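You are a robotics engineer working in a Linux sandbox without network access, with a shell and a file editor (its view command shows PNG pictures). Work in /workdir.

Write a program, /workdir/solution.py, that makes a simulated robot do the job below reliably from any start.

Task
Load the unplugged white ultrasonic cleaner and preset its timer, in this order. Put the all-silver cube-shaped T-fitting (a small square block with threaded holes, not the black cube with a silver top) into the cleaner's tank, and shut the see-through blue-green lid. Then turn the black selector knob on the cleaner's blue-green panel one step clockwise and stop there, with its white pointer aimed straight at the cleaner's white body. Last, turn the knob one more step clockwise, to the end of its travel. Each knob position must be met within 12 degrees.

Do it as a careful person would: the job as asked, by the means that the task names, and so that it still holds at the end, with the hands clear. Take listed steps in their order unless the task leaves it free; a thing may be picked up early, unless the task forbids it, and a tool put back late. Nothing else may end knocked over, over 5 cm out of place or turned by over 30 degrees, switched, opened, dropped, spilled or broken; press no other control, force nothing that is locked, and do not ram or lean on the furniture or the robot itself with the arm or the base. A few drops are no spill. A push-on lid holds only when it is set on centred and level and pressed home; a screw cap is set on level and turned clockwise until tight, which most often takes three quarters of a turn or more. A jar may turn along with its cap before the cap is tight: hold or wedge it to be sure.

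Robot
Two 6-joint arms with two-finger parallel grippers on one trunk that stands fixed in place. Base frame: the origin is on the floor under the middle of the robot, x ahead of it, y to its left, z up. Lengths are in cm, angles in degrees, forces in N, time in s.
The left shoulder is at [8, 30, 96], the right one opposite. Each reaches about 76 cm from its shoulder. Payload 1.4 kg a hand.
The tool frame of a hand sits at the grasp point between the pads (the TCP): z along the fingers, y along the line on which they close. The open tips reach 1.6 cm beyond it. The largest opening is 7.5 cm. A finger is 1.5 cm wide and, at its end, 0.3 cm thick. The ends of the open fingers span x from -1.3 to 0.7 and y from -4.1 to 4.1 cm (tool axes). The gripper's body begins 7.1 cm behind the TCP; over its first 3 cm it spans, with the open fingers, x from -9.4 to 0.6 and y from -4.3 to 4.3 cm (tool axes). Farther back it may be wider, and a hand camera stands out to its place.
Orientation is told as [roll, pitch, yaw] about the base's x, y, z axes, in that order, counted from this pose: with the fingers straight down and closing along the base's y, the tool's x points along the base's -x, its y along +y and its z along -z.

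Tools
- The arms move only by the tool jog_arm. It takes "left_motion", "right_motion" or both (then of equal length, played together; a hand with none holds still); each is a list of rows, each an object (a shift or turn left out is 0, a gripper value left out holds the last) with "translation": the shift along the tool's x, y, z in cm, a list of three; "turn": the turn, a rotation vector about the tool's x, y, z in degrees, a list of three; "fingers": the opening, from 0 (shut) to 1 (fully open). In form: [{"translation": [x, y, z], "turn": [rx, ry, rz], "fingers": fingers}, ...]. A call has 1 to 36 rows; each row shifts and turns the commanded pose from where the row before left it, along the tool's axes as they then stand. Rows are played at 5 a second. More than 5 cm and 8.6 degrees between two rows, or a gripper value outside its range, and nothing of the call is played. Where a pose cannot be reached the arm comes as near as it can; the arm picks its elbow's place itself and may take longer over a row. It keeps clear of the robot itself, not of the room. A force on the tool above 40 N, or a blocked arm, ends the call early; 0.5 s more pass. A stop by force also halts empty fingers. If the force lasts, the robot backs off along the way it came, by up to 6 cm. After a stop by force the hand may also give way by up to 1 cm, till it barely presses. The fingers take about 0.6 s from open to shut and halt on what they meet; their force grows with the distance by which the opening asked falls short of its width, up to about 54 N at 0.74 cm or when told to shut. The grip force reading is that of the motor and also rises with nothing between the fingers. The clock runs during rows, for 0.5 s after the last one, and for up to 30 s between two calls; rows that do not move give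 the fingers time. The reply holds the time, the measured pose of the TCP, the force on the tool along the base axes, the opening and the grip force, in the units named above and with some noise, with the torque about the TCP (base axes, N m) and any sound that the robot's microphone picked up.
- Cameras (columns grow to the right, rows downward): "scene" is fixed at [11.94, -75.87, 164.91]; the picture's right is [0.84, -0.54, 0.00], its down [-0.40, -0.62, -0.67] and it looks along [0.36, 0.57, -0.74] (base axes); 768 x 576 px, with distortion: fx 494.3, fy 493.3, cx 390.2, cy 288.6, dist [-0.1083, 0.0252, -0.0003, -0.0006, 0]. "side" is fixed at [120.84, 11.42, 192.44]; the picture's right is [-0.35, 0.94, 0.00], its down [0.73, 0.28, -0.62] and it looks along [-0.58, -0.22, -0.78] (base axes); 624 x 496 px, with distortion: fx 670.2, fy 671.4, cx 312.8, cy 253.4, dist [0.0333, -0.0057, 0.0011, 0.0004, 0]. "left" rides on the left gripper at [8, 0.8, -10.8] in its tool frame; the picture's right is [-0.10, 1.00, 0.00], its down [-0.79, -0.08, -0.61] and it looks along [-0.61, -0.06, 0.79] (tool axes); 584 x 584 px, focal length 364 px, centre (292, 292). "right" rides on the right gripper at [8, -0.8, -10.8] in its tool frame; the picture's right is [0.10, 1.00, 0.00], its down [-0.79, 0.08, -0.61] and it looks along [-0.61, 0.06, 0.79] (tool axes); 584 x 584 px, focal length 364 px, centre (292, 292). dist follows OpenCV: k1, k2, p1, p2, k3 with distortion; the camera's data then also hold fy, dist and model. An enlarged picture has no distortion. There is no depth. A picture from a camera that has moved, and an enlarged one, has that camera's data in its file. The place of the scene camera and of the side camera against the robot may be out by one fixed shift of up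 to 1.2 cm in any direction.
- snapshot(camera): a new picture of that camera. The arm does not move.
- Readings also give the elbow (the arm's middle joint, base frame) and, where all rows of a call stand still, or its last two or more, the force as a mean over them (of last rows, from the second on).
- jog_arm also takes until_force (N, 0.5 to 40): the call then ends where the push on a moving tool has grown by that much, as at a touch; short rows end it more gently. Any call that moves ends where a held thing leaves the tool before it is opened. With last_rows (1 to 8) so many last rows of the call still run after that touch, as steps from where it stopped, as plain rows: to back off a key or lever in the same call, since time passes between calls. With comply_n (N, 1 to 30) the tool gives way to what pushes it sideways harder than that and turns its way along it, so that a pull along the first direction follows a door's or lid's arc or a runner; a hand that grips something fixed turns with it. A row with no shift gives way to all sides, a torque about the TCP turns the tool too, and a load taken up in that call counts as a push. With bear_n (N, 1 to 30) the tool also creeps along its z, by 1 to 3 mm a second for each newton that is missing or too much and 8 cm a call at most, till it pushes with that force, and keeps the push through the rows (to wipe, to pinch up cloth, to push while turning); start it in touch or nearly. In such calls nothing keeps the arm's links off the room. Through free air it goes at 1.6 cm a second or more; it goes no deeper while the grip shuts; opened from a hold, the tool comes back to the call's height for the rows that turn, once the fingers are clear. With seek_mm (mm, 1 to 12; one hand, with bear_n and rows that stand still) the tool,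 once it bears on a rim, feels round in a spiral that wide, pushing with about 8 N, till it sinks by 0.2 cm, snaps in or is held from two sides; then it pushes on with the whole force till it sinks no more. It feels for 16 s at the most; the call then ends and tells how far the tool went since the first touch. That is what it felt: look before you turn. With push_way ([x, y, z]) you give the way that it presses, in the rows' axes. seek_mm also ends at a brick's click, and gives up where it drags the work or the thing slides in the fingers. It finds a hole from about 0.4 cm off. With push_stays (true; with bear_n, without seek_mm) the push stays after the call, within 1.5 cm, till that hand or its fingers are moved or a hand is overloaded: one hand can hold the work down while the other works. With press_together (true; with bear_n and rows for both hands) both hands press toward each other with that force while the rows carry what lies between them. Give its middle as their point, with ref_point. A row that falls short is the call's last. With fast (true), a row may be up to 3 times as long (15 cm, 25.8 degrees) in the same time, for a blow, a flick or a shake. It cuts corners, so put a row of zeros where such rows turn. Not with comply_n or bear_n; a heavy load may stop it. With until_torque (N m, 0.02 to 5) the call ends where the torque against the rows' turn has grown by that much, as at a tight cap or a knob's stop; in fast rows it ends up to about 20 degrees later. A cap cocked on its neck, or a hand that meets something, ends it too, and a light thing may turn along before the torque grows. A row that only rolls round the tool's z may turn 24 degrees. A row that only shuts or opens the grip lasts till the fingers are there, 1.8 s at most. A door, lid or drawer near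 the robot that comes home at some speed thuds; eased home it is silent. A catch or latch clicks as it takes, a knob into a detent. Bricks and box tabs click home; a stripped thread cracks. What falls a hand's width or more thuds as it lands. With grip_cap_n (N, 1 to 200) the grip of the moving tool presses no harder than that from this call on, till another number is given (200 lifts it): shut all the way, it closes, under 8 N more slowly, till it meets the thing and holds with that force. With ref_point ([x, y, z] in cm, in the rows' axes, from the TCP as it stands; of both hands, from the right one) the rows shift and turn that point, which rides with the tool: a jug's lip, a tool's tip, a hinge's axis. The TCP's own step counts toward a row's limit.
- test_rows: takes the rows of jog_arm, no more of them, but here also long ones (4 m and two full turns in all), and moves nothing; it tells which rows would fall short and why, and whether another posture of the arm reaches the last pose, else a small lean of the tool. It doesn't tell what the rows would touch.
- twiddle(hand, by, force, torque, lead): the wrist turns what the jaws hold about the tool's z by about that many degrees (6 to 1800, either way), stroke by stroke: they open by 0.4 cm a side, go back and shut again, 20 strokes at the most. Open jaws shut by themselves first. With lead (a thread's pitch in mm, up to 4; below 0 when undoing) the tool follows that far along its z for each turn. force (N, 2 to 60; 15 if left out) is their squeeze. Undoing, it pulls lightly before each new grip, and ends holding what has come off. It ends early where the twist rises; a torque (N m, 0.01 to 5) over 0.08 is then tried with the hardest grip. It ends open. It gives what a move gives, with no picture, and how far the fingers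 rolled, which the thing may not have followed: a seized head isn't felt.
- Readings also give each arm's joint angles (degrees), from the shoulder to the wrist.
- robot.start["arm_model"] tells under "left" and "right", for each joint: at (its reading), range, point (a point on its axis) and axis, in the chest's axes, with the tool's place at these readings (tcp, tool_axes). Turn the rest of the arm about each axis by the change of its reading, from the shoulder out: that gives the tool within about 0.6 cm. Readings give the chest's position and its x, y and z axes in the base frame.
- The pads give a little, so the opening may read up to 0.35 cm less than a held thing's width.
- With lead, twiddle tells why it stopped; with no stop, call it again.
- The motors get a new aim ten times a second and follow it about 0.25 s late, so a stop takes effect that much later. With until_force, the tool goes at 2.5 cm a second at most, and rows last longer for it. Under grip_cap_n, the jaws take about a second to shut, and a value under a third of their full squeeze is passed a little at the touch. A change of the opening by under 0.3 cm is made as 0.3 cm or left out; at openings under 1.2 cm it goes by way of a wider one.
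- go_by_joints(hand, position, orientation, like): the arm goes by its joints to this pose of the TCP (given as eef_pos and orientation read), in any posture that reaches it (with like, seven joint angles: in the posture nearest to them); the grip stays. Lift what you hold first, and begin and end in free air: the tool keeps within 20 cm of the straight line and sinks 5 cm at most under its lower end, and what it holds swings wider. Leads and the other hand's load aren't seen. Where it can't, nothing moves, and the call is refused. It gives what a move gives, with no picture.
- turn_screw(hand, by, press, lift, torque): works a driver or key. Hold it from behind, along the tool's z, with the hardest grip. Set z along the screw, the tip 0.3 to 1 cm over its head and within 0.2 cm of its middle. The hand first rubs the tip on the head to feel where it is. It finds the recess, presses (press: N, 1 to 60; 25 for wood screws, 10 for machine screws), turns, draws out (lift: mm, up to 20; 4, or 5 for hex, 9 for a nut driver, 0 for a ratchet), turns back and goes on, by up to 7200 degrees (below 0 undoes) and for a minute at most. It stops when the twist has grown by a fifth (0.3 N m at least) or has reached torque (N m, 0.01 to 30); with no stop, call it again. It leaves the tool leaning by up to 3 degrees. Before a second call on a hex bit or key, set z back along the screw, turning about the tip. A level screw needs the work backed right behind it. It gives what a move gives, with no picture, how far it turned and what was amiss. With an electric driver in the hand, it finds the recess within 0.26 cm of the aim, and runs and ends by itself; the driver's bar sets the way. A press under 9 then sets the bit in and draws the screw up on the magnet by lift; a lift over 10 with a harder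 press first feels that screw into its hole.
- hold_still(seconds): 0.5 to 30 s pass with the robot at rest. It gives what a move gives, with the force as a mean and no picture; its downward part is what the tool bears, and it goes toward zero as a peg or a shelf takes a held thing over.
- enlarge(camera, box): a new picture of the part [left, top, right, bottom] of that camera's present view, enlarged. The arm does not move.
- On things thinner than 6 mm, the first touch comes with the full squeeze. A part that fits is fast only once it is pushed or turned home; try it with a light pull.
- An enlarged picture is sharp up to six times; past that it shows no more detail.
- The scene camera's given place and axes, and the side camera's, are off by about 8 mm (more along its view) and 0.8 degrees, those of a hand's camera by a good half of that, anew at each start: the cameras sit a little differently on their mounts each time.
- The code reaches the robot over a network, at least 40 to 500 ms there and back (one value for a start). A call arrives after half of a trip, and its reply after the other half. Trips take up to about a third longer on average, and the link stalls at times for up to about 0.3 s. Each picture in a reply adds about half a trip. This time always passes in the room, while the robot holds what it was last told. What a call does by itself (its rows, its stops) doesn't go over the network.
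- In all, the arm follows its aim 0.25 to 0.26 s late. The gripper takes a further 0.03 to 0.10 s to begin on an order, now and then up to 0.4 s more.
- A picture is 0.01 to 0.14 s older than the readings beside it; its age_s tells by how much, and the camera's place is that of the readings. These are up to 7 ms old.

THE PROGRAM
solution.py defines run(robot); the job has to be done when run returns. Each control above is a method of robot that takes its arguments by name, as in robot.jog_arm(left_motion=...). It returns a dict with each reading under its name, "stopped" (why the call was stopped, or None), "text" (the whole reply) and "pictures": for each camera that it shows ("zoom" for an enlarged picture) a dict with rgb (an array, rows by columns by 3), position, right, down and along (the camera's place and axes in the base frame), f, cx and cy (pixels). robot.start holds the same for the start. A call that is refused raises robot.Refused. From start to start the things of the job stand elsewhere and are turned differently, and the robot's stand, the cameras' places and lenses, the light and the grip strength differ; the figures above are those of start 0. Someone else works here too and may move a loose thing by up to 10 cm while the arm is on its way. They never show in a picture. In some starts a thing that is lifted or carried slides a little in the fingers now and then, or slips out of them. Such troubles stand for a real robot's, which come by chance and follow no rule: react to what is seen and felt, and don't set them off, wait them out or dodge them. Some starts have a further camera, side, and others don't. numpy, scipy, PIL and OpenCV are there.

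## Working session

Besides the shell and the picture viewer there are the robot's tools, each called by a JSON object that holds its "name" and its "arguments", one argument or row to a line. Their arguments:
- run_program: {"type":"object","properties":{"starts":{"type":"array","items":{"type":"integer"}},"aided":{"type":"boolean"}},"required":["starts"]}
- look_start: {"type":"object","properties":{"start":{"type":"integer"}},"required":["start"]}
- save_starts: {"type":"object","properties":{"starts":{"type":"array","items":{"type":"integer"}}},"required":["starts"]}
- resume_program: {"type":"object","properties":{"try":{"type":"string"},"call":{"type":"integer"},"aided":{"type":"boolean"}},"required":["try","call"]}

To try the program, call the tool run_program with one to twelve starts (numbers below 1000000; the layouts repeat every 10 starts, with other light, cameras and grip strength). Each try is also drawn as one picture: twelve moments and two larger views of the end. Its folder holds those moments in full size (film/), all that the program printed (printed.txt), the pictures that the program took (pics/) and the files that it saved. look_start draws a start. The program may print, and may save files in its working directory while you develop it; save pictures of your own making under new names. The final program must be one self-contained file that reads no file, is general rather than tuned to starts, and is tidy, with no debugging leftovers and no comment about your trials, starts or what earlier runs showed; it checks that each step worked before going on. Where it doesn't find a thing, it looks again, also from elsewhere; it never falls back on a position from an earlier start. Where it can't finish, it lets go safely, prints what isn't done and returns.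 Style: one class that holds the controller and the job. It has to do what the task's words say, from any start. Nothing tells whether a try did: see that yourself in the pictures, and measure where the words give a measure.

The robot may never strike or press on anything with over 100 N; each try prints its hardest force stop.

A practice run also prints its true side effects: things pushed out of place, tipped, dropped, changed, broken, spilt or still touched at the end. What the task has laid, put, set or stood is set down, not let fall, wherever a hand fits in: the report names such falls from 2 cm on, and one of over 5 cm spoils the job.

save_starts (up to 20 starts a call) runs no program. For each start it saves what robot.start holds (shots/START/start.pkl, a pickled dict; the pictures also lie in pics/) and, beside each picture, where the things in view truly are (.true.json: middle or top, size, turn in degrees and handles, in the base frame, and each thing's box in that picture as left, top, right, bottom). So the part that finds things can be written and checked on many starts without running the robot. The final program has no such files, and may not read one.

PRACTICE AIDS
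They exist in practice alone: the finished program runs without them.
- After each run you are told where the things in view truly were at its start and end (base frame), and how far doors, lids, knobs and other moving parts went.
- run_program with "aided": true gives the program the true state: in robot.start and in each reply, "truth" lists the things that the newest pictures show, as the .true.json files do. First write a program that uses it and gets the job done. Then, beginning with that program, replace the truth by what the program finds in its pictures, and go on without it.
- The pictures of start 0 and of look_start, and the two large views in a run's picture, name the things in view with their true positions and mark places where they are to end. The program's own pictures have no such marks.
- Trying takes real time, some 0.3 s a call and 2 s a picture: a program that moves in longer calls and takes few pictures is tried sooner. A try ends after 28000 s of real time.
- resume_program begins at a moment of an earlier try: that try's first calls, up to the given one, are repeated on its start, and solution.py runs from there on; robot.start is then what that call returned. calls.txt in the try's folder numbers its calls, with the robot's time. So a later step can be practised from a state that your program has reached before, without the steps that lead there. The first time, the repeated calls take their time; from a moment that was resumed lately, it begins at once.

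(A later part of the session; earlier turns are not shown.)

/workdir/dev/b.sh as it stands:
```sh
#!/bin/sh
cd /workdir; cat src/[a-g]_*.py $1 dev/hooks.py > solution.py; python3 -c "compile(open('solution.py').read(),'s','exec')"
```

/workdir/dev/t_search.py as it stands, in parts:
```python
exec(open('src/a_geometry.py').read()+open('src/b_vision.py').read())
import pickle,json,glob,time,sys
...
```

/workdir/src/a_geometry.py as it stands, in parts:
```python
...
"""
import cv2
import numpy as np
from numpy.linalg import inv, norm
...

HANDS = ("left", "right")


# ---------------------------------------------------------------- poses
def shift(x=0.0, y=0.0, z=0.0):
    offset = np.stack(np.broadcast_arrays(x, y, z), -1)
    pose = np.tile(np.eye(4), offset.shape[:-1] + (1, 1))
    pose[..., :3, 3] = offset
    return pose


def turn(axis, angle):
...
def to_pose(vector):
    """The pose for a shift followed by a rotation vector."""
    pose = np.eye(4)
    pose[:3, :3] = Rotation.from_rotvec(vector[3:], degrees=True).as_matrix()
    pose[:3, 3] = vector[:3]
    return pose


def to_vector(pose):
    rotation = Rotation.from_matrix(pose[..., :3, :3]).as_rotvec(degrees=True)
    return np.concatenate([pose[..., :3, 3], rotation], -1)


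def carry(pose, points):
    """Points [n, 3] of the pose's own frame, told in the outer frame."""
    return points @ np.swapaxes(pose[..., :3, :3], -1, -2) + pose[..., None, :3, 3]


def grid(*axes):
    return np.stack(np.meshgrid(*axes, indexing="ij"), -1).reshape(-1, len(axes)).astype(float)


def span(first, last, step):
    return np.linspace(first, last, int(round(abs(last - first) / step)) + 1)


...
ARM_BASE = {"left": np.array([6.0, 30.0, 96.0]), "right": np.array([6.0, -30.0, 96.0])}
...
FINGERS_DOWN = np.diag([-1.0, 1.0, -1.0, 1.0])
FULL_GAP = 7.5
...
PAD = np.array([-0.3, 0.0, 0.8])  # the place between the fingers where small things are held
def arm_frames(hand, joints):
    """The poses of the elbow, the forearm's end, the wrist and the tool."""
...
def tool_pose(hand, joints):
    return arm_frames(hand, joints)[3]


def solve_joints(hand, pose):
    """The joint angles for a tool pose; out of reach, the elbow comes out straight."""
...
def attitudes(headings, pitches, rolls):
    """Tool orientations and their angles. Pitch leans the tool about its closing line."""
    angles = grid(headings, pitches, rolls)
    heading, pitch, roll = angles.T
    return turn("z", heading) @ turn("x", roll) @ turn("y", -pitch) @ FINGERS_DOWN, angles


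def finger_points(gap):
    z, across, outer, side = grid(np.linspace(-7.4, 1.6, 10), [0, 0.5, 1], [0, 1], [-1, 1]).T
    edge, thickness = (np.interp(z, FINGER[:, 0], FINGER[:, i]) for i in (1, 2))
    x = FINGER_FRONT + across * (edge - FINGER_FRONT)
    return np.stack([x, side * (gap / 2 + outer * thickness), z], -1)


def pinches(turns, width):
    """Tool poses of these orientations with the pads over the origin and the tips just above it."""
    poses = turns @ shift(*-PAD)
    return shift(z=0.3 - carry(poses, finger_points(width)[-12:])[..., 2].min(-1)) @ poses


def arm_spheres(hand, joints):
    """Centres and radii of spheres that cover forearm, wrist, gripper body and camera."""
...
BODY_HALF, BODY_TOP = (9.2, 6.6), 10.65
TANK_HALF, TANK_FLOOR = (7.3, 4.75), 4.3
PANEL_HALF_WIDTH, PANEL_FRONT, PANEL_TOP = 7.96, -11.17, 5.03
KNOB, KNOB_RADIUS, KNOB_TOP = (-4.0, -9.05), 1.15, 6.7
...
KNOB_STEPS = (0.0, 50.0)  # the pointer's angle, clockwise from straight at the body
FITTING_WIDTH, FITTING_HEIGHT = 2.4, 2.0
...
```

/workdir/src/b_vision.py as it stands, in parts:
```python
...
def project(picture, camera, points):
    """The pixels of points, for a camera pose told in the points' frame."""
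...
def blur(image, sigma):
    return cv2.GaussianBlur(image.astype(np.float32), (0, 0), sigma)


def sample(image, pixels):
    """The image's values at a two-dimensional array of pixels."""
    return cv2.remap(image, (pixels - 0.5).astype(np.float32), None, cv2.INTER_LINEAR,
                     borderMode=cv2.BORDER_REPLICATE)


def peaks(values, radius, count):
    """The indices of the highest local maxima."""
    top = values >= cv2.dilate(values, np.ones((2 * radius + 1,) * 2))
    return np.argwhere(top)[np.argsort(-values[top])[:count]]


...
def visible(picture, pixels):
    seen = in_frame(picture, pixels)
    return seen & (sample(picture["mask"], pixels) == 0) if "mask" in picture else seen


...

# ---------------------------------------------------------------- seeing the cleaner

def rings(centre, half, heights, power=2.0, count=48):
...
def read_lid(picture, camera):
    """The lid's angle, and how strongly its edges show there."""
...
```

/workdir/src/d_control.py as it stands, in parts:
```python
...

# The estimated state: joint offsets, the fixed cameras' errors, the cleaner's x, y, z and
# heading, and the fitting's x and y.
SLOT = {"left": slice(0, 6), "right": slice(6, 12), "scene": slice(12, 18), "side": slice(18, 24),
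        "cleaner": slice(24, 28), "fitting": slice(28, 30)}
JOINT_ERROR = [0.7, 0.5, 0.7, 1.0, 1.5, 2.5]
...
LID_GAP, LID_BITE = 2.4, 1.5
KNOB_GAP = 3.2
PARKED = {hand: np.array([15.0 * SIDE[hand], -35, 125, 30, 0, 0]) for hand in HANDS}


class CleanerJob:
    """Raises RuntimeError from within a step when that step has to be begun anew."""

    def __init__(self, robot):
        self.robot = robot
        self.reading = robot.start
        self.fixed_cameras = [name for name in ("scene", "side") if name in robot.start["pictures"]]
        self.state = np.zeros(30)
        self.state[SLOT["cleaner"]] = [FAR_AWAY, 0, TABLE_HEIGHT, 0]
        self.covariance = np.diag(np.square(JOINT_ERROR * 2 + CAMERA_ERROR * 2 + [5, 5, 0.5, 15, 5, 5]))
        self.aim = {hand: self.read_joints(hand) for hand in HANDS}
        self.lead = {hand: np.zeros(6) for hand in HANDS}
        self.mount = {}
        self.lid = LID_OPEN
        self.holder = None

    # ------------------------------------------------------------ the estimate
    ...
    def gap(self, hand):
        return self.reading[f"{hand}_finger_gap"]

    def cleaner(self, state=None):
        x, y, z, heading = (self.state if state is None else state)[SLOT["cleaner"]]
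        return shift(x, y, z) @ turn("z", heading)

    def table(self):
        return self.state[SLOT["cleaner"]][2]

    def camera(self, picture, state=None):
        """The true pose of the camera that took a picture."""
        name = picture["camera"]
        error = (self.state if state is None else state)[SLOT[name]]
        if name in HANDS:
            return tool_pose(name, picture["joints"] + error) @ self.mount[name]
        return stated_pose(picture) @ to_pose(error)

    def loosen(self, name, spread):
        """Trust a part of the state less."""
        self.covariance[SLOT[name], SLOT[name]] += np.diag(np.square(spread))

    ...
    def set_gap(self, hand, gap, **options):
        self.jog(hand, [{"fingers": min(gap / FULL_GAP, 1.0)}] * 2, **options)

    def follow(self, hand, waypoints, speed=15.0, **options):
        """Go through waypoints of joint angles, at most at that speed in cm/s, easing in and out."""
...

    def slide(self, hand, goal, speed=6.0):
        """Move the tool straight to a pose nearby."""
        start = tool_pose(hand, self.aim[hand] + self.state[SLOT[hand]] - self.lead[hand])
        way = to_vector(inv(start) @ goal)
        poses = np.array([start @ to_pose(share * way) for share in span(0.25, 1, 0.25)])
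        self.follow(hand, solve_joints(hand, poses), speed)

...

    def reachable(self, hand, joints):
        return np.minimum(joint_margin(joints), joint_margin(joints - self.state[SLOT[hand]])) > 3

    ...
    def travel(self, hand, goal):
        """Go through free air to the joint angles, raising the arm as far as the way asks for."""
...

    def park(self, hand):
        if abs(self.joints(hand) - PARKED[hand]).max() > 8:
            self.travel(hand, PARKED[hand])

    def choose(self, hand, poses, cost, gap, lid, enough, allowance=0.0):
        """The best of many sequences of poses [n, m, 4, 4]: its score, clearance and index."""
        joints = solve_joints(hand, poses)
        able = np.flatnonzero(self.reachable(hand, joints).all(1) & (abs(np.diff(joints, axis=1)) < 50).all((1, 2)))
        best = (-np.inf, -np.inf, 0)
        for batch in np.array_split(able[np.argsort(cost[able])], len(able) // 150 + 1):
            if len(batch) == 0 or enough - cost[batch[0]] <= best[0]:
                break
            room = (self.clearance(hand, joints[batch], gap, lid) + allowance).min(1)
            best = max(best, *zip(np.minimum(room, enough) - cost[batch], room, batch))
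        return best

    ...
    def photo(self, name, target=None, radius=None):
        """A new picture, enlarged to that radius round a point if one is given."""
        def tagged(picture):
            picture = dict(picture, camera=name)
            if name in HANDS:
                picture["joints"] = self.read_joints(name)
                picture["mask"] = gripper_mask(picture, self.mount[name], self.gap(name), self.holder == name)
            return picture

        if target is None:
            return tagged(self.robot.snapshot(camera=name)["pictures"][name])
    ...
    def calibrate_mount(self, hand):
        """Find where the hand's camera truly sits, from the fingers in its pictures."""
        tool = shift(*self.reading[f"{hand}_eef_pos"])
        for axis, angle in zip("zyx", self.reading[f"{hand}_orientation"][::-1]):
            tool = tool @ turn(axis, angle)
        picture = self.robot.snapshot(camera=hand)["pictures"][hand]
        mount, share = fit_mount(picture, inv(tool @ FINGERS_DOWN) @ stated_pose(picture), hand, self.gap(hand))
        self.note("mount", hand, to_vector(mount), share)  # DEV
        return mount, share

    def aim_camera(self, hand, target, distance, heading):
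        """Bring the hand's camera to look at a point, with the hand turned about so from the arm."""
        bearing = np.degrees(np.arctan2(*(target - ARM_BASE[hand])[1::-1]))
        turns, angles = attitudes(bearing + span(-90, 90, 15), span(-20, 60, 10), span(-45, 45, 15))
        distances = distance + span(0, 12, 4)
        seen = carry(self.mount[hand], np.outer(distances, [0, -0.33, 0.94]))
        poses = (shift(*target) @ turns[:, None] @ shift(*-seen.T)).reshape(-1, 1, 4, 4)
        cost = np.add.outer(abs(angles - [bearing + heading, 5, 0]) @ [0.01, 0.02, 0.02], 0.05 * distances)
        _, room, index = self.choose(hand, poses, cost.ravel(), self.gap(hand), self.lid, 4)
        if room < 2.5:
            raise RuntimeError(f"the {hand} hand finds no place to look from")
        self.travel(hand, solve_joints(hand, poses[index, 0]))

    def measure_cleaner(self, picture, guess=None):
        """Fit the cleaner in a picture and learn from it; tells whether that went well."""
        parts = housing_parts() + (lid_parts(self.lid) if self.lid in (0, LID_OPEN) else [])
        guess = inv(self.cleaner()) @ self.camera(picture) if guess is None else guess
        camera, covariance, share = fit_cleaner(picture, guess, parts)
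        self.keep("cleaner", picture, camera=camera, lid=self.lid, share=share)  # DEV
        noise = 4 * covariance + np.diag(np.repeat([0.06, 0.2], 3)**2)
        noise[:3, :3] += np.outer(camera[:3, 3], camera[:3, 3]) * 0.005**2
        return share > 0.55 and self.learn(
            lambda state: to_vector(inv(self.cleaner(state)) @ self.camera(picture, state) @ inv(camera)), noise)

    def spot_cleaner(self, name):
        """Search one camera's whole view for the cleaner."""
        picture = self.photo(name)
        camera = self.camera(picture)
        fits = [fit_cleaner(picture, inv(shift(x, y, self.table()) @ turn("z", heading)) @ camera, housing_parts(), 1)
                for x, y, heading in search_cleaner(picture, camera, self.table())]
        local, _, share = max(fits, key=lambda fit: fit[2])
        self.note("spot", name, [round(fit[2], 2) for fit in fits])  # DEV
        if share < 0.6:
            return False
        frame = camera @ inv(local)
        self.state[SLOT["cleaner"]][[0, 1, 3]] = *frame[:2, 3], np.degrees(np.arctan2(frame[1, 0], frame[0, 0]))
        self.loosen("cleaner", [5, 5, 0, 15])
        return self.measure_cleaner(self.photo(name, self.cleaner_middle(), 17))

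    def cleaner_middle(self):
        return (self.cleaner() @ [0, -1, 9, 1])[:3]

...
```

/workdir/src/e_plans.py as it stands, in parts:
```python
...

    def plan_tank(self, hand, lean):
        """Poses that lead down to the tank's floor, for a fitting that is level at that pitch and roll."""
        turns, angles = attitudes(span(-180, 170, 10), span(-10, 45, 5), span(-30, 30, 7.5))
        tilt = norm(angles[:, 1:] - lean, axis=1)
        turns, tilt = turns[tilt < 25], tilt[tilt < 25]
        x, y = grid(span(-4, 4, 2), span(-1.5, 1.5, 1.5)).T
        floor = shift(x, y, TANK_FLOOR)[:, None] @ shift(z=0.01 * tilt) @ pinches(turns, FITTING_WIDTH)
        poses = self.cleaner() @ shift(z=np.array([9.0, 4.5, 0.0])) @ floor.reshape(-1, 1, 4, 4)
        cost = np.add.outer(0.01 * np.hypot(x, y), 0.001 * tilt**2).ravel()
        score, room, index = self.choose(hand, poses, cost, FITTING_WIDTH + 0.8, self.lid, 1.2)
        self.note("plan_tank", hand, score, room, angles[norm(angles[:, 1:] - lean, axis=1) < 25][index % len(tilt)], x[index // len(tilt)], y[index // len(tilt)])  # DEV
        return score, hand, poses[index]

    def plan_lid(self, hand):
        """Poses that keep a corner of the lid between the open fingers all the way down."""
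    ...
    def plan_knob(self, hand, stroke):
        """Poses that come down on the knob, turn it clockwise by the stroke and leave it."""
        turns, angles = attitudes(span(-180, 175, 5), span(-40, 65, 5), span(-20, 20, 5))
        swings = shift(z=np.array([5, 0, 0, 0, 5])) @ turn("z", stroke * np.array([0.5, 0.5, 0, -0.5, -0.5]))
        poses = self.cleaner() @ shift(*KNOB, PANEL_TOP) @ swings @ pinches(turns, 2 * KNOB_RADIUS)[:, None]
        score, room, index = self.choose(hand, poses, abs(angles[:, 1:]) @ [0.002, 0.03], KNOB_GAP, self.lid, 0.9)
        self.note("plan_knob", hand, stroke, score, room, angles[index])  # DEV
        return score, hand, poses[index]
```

```bash
cd /workdir && python3 - <<'EOF'
s=open('src/a_geometry.py').read()
s=s.replace("(7.3, 4.75), 4.3","(7.3, 4.75), 5.0")
s=s.replace('''def grid(*axes):''','''def bearing(way):
    return np.degrees(np.arctan2(way[..., 1], way[..., 0]))


def grid(*axes):''')
open('src/a_geometry.py','w').write(s)

s=open('src/b_vision.py').read()
s=s.replace('''def peaks(values''','''def plan_view(picture, camera, frame, radius, step):
    """The square round a frame's origin as seen from above, indexed by x and y, and where it shows."""
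    offsets = span(-radius, radius, step)
    pixels = project(picture, camera, carry(frame, grid(offsets, offsets, [0]))).reshape(len(offsets), -1, 2)
    scale = step * picture["f"] / norm(frame[:3, 3] - camera[:3, 3])
    return sample(blur(picture["rgb"], max(0.4 * scale, 0.3)), pixels), visible(picture, pixels)


def peaks(values''')
s=s.replace('''# ---------------------------------------------------------------- seeing the cleaner
''','''def arm_mask(picture, camera, arms):
    """Where a fixed camera sees the arms, given their joint angles by hand."""
    mask = np.zeros(picture["rgb"].shape[:2], np.uint8)
    for hand, joints in arms.items():
        elbow, _, _, tool = arm_frames(hand, joints)
        balls = [*zip(*arm_spheres(hand, joints)),
                 *((centre, 5.0) for centre in np.linspace(ARM_BASE[hand], elbow[:3, 3], 8)),
                 *((centre, 1.0) for centre in carry(tool, finger_points(FULL_GAP / 2)))]
        for centre, radius in balls:
            size = (radius + 0.7) * picture["f"] / norm(centre - camera[:3, 3])
            cv2.circle(mask, project(picture, camera, centre).astype(int).tolist(), int(size), 255, -1)
    return mask


# ---------------------------------------------------------------- seeing the cleaner
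''')
s=s.rstrip('\n')+'''


def read_pointer(picture, camera):
    """The angle of the knob's pointer, clockwise from straight at the body, or None."""
    step = 0.025
    view, seen = plan_view(picture, camera, shift(*KNOB, KNOB_TOP), 1.8, step)
    white = np.log(blur(view, 0.8).min(-1) + 10)
    stripe = cv2.morphologyEx(white, cv2.MORPH_TOPHAT, cv2.getStructuringElement(cv2.MORPH_ELLIPSE, (15, 15)))
    places = np.moveaxis(np.indices(white.shape), 0, -1) * step - 1.8
    inner = np.where(seen & (norm(places, axis=-1) < 0.7), stripe, 0)
    labels = cv2.connectedComponents((stripe > 0.6 * inner.max()).astype(np.uint8))[1]
    points = places[labels == labels.flat[inner.argmax()]]
    if inner.max() < 0.2 or len(points) < 40:
        return None
    variances, axes = np.linalg.eigh(np.cov(points.T))
    width, length = np.sqrt(12 * variances)
    way = axes[:, 1] * np.sign(axes[:, 1] @ points.mean(0))
    if width > 0.35 or not 0.5 < length < 1.1 or norm(points.mean(0) - 0.72 * way) > 0.45:
        return None
    return bearing(way[::-1])


'''
open('src/b_vision.py','w').write(s)

s=open('src/d_control.py').read()
s=s.replace('''# The estimated state: joint offsets, the fixed cameras' errors, the cleaner's x, y, z and
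# heading, and the fitting's x and y.''','''# The estimated state: joint offsets, the fixed cameras' errors, and the cleaner's x, y, z and heading.''')
s=s.replace(', "fitting": slice(28, 30)','').replace('np.zeros(30)','np.zeros(28)').replace('[5, 5, 0.5, 15, 5, 5]','[5, 5, 0.5, 15]')
s=s.replace('''        self.holder = None
''','''        self.surveyed = set()
        self.fitting = None
        self.holder = None
        self.lean = None
        self.refuge = None
''')
a=s.index('    def slide'); b=s.index('    def reachable')
s=s[:a]+'''    def intended(self, hand):
        """The pose that the tool was last sent to."""
        return tool_pose(hand, self.aim[hand] + self.state[SLOT[hand]] - self.lead[hand])

    def slide(self, hand, goal, speed=6.0):
        """Move the tool straight to a pose nearby."""
        way = to_vector(inv(goal) @ self.intended(hand))
        poses = np.array([goal @ to_pose(share * way) for share in span(0.75, 0, 0.25)])
        self.follow(hand, solve_joints(hand, poses), speed)

    def settle(self, hand, goal, within=0.25):
        """Come to a pose in ever shorter moves, each making up for what the soft joints left undone."""
        way = to_vector(inv(goal) @ self.intended(hand))
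        for share in (0.55, 0.2, 0, 0, 0):
            pose = goal @ to_pose(share * way)
            self.slide(hand, pose)
            error = norm((self.tool(hand) - goal)[:3, 3])
            self.note("settle", share, to_vector(inv(self.tool(hand)) @ pose), self.lead[hand])  # DEV
            if error < within:
                return
            self.lead[hand] = (self.lead[hand] + 0.7 * (solve_joints(hand, pose) - self.joints(hand))).clip(-3, 3)
        if error > 0.9:
            raise RuntimeError(f"the {hand} hand is held up short of its goal")

'''+s[b:]
s=s.replace('''            return picture

        if target is None''','''            else:
                picture["mask"] = arm_mask(picture, self.camera(picture), {hand: self.joints(hand) for hand in HANDS})
            return picture

        if target is None''')
s=s.replace('''        return mount, share

    def aim_camera''','''        return share, mount

    def aim_camera''')
a=s.index('    def aim_camera'); b=s.index('    def measure_cleaner')
s=s[:a]+'''    def aim_camera(self, hand, target, distance, twist=0.0, steep=False):
        """Bring the hand's camera to look at a point: from straight above, or with the wrist so twisted."""
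        ahead = bearing(target - ARM_BASE[hand])
        turns, angles = attitudes(ahead + span(-105, 105, 15), span(-30, 60, 10), span(-45, 45, 15))
        rise, distances = grid([0.3, 0.45] if steep else [0.33], distance + span(0, 12, 4)).T
        seen = carry(self.mount[hand], distances[:, None] * np.column_stack([0 * rise, -rise, np.sqrt(1 - rise**2)]))
        poses = shift(*target) @ turns[:, None] @ shift(*-seen.T)
        slant = np.degrees(np.arccos((((poses @ self.mount[hand])[..., 2, 3] - target[2]) / distances).clip(-1, 1)))
        cost = np.add.outer(abs(angles - [ahead + twist, 5, 0]) @ [0.01, 0.02, 0.02], 0.05 * distances)
        poses, cost = poses.reshape(-1, 1, 4, 4), (cost + 0.003 * steep * slant**2).ravel()
        cost += (self.table() + KNOB_TOP + 2 - poses[:, 0, 2, 3]).clip(0)
        _, room, index = self.choose(hand, poses, cost, self.gap(hand), self.lid, 4, least=2.5)
        self.note("aim", hand, room, slant.flat[index], angles[index // len(seen)] - [ahead, 0, 0], distances[index % len(seen)])  # DEV
        if room < 0:
            raise RuntimeError(f"the {hand} hand finds no place to look from")
        self.travel(hand, solve_joints(hand, poses[index, 0]))

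'''+s[b:]
s=s.replace("enough, allowance=0.0):","enough, least=0.0, allowance=0.0):")
s=s.replace('''            best = max(best, *zip''','''            room[room < least] = -np.inf
            best = max(best, *zip''')
s=s.replace("np.degrees(np.arctan2(frame[1, 0], frame[0, 0]))","bearing(frame[:, 0])")
a=s.index('    def cleaner_middle')
s=s[:a]+'''    def on_cleaner(self, x=0.0, y=-1.0, z=9.0):
        """A point of the cleaner in the base frame, by default its middle."""
        return (self.cleaner() @ [x, y, z, 1])[:3]

    def find_cleaner(self):
        for hand in HANDS:
            self.park(hand)
        if not any(self.spot_cleaner(name) for name in self.fixed_cameras):
            raise RuntimeError("the cleaner was not found")

    def check_cleaner(self, *hands):
        """Make sure that the cleaner still stands where it stood, by these hands' cameras or a fixed one."""
        self.loosen("cleaner", [0.1, 0.1, 0, 0.4])
        if not (any(self.measure_cleaner(self.photo(hand)) for hand in hands)
                or any(self.measure_cleaner(self.photo(name, self.on_cleaner(), 17)) for name in self.fixed_cameras)):
            raise RuntimeError("the cleaner is not seen where it stood")

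    def take_up(self, hand):
        """Let this arm alone work from now on. The first time, calibrate it by views of the cleaner."""
        self.park(OTHER[hand])
        if hand not in self.surveyed:
            for twist in (-45, 45, 0):
                self.aim_camera(hand, self.on_cleaner(), 30, twist)
                if self.measure_cleaner(self.photo(hand)):
                    self.surveyed.add(hand)
        if hand not in self.surveyed:
            raise RuntimeError(f"the {hand} hand's camera does not see the cleaner")

'''
s=s.replace('self.cleaner_middle()','self.on_cleaner()').replace('share > 0.55','share > 0.62').replace('share < 0.6:','share < 0.65:')
s=s.replace("KNOB_GAP = 3.2\n","KNOB_GAP, PICK_GAP, RELEASE_GAP = 3.4, 4.2, 3.2\nBEST_LEAN = (27, 0)  # the tool's pitch and roll that suit both the table and the tank\n")
open('src/d_control.py','w').write(s)
s=open('src/a_geometry.py').read()
s=s.replace('HANDS = ("left", "right")\n','HANDS = ("left", "right")\nOTHER = {"left": "right", "right": "left"}\n')
open('src/a_geometry.py','w').write(s)

s=open('src/e_plans.py').read()
s=s.replace("np.array([9.0, 4.5, 0.0])","np.array([8.5, 6.0, 3.0, 0.1])").replace("FITTING_WIDTH + 0.8","RELEASE_GAP")
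s=s.replace('''    def plan_tank''','''    def plan_pick(self, hand, crowding):
        """Poses that lead down to the fitting, given how crowded it is along its own y and x."""
        turns, angles = attitudes(span(0, 270, 90), span(-10, 60, 5), span(-15, 15, 2.5))
        poses = self.fitting @ shift(z=np.array([5.0, 0.0])) @ pinches(turns, FITTING_WIDTH)[:, None]
        cost = abs(angles[:, 1:] - BEST_LEAN) @ [0.01, 0.04] + np.where(angles[:, 0] % 180, *crowding[::-1])
        score, room, index = self.choose(hand, poses, cost, PICK_GAP, self.lid, 1.0)
        self.note("plan_pick", hand, score, room, angles[index], crowding)  # DEV
        return score, hand, poses[index], angles[index, 1:]

    def plan_tank''')
s=s.replace('''        return score, hand, poses[index]

''','''        return Plan(score, hand, poses[index])

''').replace("return score, hand, poses[index], angles[index, 1:]","return Plan(score, hand, poses[index])")
open('src/e_plans.py','w').write(s)
s=open('src/d_control.py').read()
s=s.replace('''

class CleanerJob''','''
Plan = namedtuple("Plan", "score hand poses")


def best_of(plans, goal):
    plan = max(plans, key=lambda plan: plan.score)
    if plan.score == -np.inf:
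        raise RuntimeError(f"{goal} is out of reach")
    return plan


class CleanerJob''')
open('src/d_control.py','w').write(s)
s=open('src/a_geometry.py').read()
s=s.replace('import cv2\n','from collections import namedtuple\n\nimport cv2\n')
s=s.replace('''def finger_points''','''def lean_of(pose):
    """The pitch and the roll of a tool pose, as attitudes takes them."""
    _, roll, pitch = Rotation.from_matrix((pose @ FINGERS_DOWN)[:3, :3]).as_euler("ZXY", degrees=True)
    return -pitch, roll


def finger_points''')
open('src/a_geometry.py','w').write(s)
EOF
cat > src/g_steps.py <<'EOF'
    # ------------------------------------------------------------ the fitting

    def begin(self, plan, gap=None):
        """Bring a hand to the first pose of a plan, which is also where it goes back to after a mishap."""
        if gap:
            self.set_gap(plan.hand, gap)
        self.travel(plan.hand, solve_joints(plan.hand, plan.poses[0]))
        self.refuge = plan.hand, plan.poses[0]

    def withdraw(self):
        (hand, pose), self.refuge = self.refuge, None
        self.slide(hand, pose)

    def grips(self, hand):
        return 1.5 < self.gap(hand) < 3.1 and self.reading[f"{hand}_grasp_force"] > 3

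    def pick_fitting(self, hands):
        """Find the fitting and lift it with the hand that suits best."""
        hand, crowding = self.find_fitting(hands)
        plan = best_of([self.plan_pick(hand, crowding)], "the fitting")
        self.begin(plan, PICK_GAP)
        grasp = shift(*self.recheck_fitting(hand)) @ plan.poses[-1]
        self.settle(hand, grasp)
        self.set_gap(hand, 0, grip_cap_n=200)
        if not self.grips(hand):
            raise RuntimeError("the fingers missed the fitting")
        self.holder, self.lean = hand, lean_of(grasp)
        self.withdraw()

    def set_down(self, poses):
        """Lower the fitting along the poses, let go of it and go back up."""
        hand = self.holder
        self.settle(hand, poses[-1], 0.35)
        if not self.grips(hand):
            raise RuntimeError("the fitting left the fingers")
        self.set_gap(hand, max(RELEASE_GAP, self.gap(hand) + 0.7))
        tool = self.tool(hand)
        self.holder, self.fitting = None, shift(*(tool @ shift(*PAD))[:2, 3], self.table()) @ turn("z", bearing(tool[:, 1]))
        self.withdraw()

    def load_tank(self):
        reach = {hand: self.plan_tank(hand, BEST_LEAN).score for hand in HANDS}
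        able = [hand for hand in HANDS if reach[hand] >= min(0.4, max(reach.values()) - 0.15)]
        if self.holder is None:
            self.pick_fitting(able)
        if self.holder not in able:
            plan = self.plan_table(self.holder, OTHER[self.holder])
            self.begin(plan)
            self.set_down(plan.poses)
            self.pick_fitting(able)
        plan = best_of([self.plan_tank(self.holder, self.lean)], "the tank")
        self.begin(plan)
        self.set_down(self.corrected(plan))
        self.check_tank(plan.hand)

    def corrected(self, plan):
        """A plan's poses after a last look at the cleaner."""
        before = self.cleaner()
        self.check_cleaner(plan.hand)
        return self.cleaner() @ inv(before) @ plan.poses

    # ------------------------------------------------------------ the lid

    def look_at_lid(self, hand):
        """The lid's angle."""
        self.aim_camera(hand, self.on_cleaner(), 30)
        for name in [hand, *self.fixed_cameras]:
            picture = self.photo(name, self.on_cleaner(), 20)
            if self.measure_cleaner(picture):
                angle, strength = read_lid(picture, inv(self.cleaner()) @ self.camera(picture))
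                self.keep("lid", picture, angle=angle, strength=strength)  # DEV
                if strength > 0.2:
                    return angle if angle > 4 else 0
        raise RuntimeError("the lid is not seen")

    def shut_lid(self):
        hand = best_of(map(self.plan_lid, HANDS), "the lid").hand
        self.take_up(hand)
        plan = best_of([self.plan_lid(hand)], "the lid")
        self.begin(plan, LID_GAP)
        _, near, *arc, home, out = self.corrected(plan)
        self.settle(hand, near, 0.4)
        self.slide(hand, arc[0])
        self.follow(hand, solve_joints(hand, np.array(arc[1:])), 5)
        self.refuge = hand, shift(z=4) @ out
        self.slide(hand, home, 2)
        self.slide(hand, out, 2)
        self.withdraw()
        self.lid = self.look_at_lid(hand)
        if self.lid:
            raise RuntimeError("the lid is still open")

    # ------------------------------------------------------------ the knob

    def look_at_knob(self, hand):
        """The pointer's angle, seen with the hand off the knob."""
        for twist in (0, -60, 60):
            self.aim_camera(hand, self.on_cleaner(*KNOB, KNOB_TOP), 22, twist, steep=True)
            self.check_cleaner(hand)
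            for name in [hand, *self.fixed_cameras]:
                picture = self.photo(name, self.on_cleaner(*KNOB, KNOB_TOP), 3.5)
                angle = read_pointer(picture, inv(self.cleaner()) @ self.camera(picture))
                self.keep("knob", picture, angle=np.nan if angle is None else angle)  # DEV
                if angle is not None and abs(angle) < 70:
                    return angle
        raise RuntimeError("the knob's pointer is not seen")

    def turn_knob(self, wanted):
        """Turn the knob clockwise by that angle, or by as much of it as there is room for."""
        for strokes in (1, 2, 3):
            plans = [self.plan_knob(hand, wanted / strokes) for hand in sorted(HANDS, key=self.is_parked)]
            if max(plan.score for plan in plans) > 0.4:
                break
        hand = best_of(plans, "the knob").hand
        self.take_up(hand)
        plan = best_of([self.plan_knob(hand, wanted / strokes)], "the knob")
        self.begin(plan, KNOB_GAP)
        _, grasp, *swing, above = self.corrected(plan)
        self.settle(hand, grasp)
        self.set_gap(hand, 0, grip_cap_n=15)
        if not self.grips(hand):
            raise RuntimeError("the fingers missed the knob")
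        self.follow(hand, solve_joints(hand, np.array(swing)), 4)
        self.refuge = hand, above
        self.set_gap(hand, KNOB_GAP)
        self.withdraw()

    def set_knob(self, goal):
        for _ in range(7):
            angle = self.look_at_knob(min(HANDS, key=self.is_parked))
            if abs(goal - angle) < 5:
                return
            self.turn_knob(goal - angle)
        raise RuntimeError("the knob does not come to its step")

    # ------------------------------------------------------------ the whole job

    def prepare(self):
        """Calibrate the hands' cameras, clear the view and find the cleaner."""
        for hand in HANDS:
            if hand not in self.mount:
                fits = [self.calibrate_mount(hand)]
                self.follow(hand, np.array([self.joints(hand) - [0, 25, 0, 0, 0, 0], PARKED[hand]]))
                fits.append(self.calibrate_mount(hand))
                self.mount[hand] = max(fits, key=lambda fit: fit[0])[1]
        self.find_cleaner()

    def recover(self):
        """After a mishap: free the hand, go back to free air and see where the cleaner stands."""
        if self.holder and not self.grips(self.holder):
            self.fitting = shift(*self.tool(self.holder)[:2, 3], self.table())
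            self.holder = None
        for hand in HANDS:
            if hand != self.holder and self.gap(hand) < RELEASE_GAP:
                self.set_gap(hand, KNOB_GAP)
        if self.refuge:
            self.withdraw()
        if not any(self.measure_cleaner(self.photo(name, self.on_cleaner(), 17)) for name in self.fixed_cameras):
            self.find_cleaner()

    def attempt(self, step):
        """Do a step, beginning it anew after each mishap; tells whether it got done."""
        for mishaps in range(7):
            try:
                if mishaps:
                    self.recover()
                step()
                return True
            except (RuntimeError, self.robot.Refused) as mishap:
                self.note("MISHAP", mishap)  # DEV
                print(f"Mishap: {mishap}.")
        return False

    def run(self):
        steps = {"finding the cleaner": self.prepare,
                 "putting the fitting into the tank": self.load_tank,
                 "shutting the lid": self.shut_lid,
                 "turning the knob one step": lambda: self.set_knob(KNOB_STEPS[0]),
                 "turning the knob to its end": lambda: self.set_knob(KNOB_STEPS[1])}
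        for done, step in enumerate(steps.values()):
            if not self.attempt(step):
                print("Not done:", ", ".join(list(steps)[done:]))
                break
        else:
            print("The fitting is in the tank, the lid is shut and the timer is set.")
        for hand in HANDS:
            self.park(hand)


def run(robot):
    CleanerJob(robot).run()
EOF
python3 - <<'EOF'
s=open('/workdir/src/d_control.py').read()
s=s.replace('''    def park(self, hand):
        if abs(self.joints(hand) - PARKED[hand]).max() > 8:
''','''    def is_parked(self, hand):
        return abs(self.joints(hand) - PARKED[hand]).max() < 10

    def park(self, hand):
        if not self.is_parked(hand):
''')
open('/workdir/src/d_control.py','w').write(s)
s=open('/workdir/src/e_plans.py').read()
s=s.replace('''shift(z=np.array([5, 0, 0, 0, 5])) @ turn("z", stroke * np.array([0.5, 0.5, 0, -0.5, -0.5]))''','''shift(z=np.array([4, 0, 0, 0, 0, 0, 4])) @ turn("z", stroke * span(0.75, -0.75, 0.25).clip(-0.5, 0.5))''')
open('/workdir/src/e_plans.py','w').write(s)
EOF
cat > dev/exp4.py <<'EOF'

def _T(s): return np.array(s.robot.T['tee fitting']['centre'])
def find_fitting(s,hands):
    if s.fitting is None or 1:
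        for c in s.fixed_cameras: s.keep('whole',s.photo(c)); s.keep('tee',s.photo(c,_T(s),10))
    s.fitting=shift(*_T(s)[:2],s.table())@turn('z',s.robot.T['tee fitting']['yaw'])
    h=max(HANDS,key=lambda h:s.plan_pick(h,np.zeros(2)).score+(h in hands)*.3)
    s.take_up(h); s.set_gap(h,7.5)
    s.aim_camera(h,_T(s),22,0,steep=True); s.keep('whole',s.photo(h)); s.keep('tee',s.photo(h,_T(s),7))
    s.fitting=shift(*_T(s)[:2],s.table())@turn('z',s.robot.T['tee fitting']['yaw'])
    return h,np.array([0,3.*(h=='right')])
def recheck_fitting(s,h):
    s.keep('near',s.photo(h,s.fitting[:3,3]+[0,0,1],4))
    if norm(_T(s)[:2]-s.fitting[:2,3])>.7: raise RuntimeError('moved')
    return 0,0
def plan_table(s,h,o):
    R,A=attitudes([-45],[s.lean[0]],[s.lean[1]]); return Plan(0,h,shift(48,-12,s.table()+np.array([5,.1]))@pinches(R,2.4)[0])
def check_tank(s,h):
    t=s.fitting[:3,3]+[0,0,6]; s.aim_camera(h,t,24,0,steep=True)
    for c in [h,*s.fixed_cameras]: s.keep('tank',s.photo(c,t,9))
for f in (find_fitting,recheck_fitting,plan_table,check_tank): setattr(CleanerJob,f.__name__,f)
EOF
dev/b.sh dev/exp4.py
```

```text
(no output)
```

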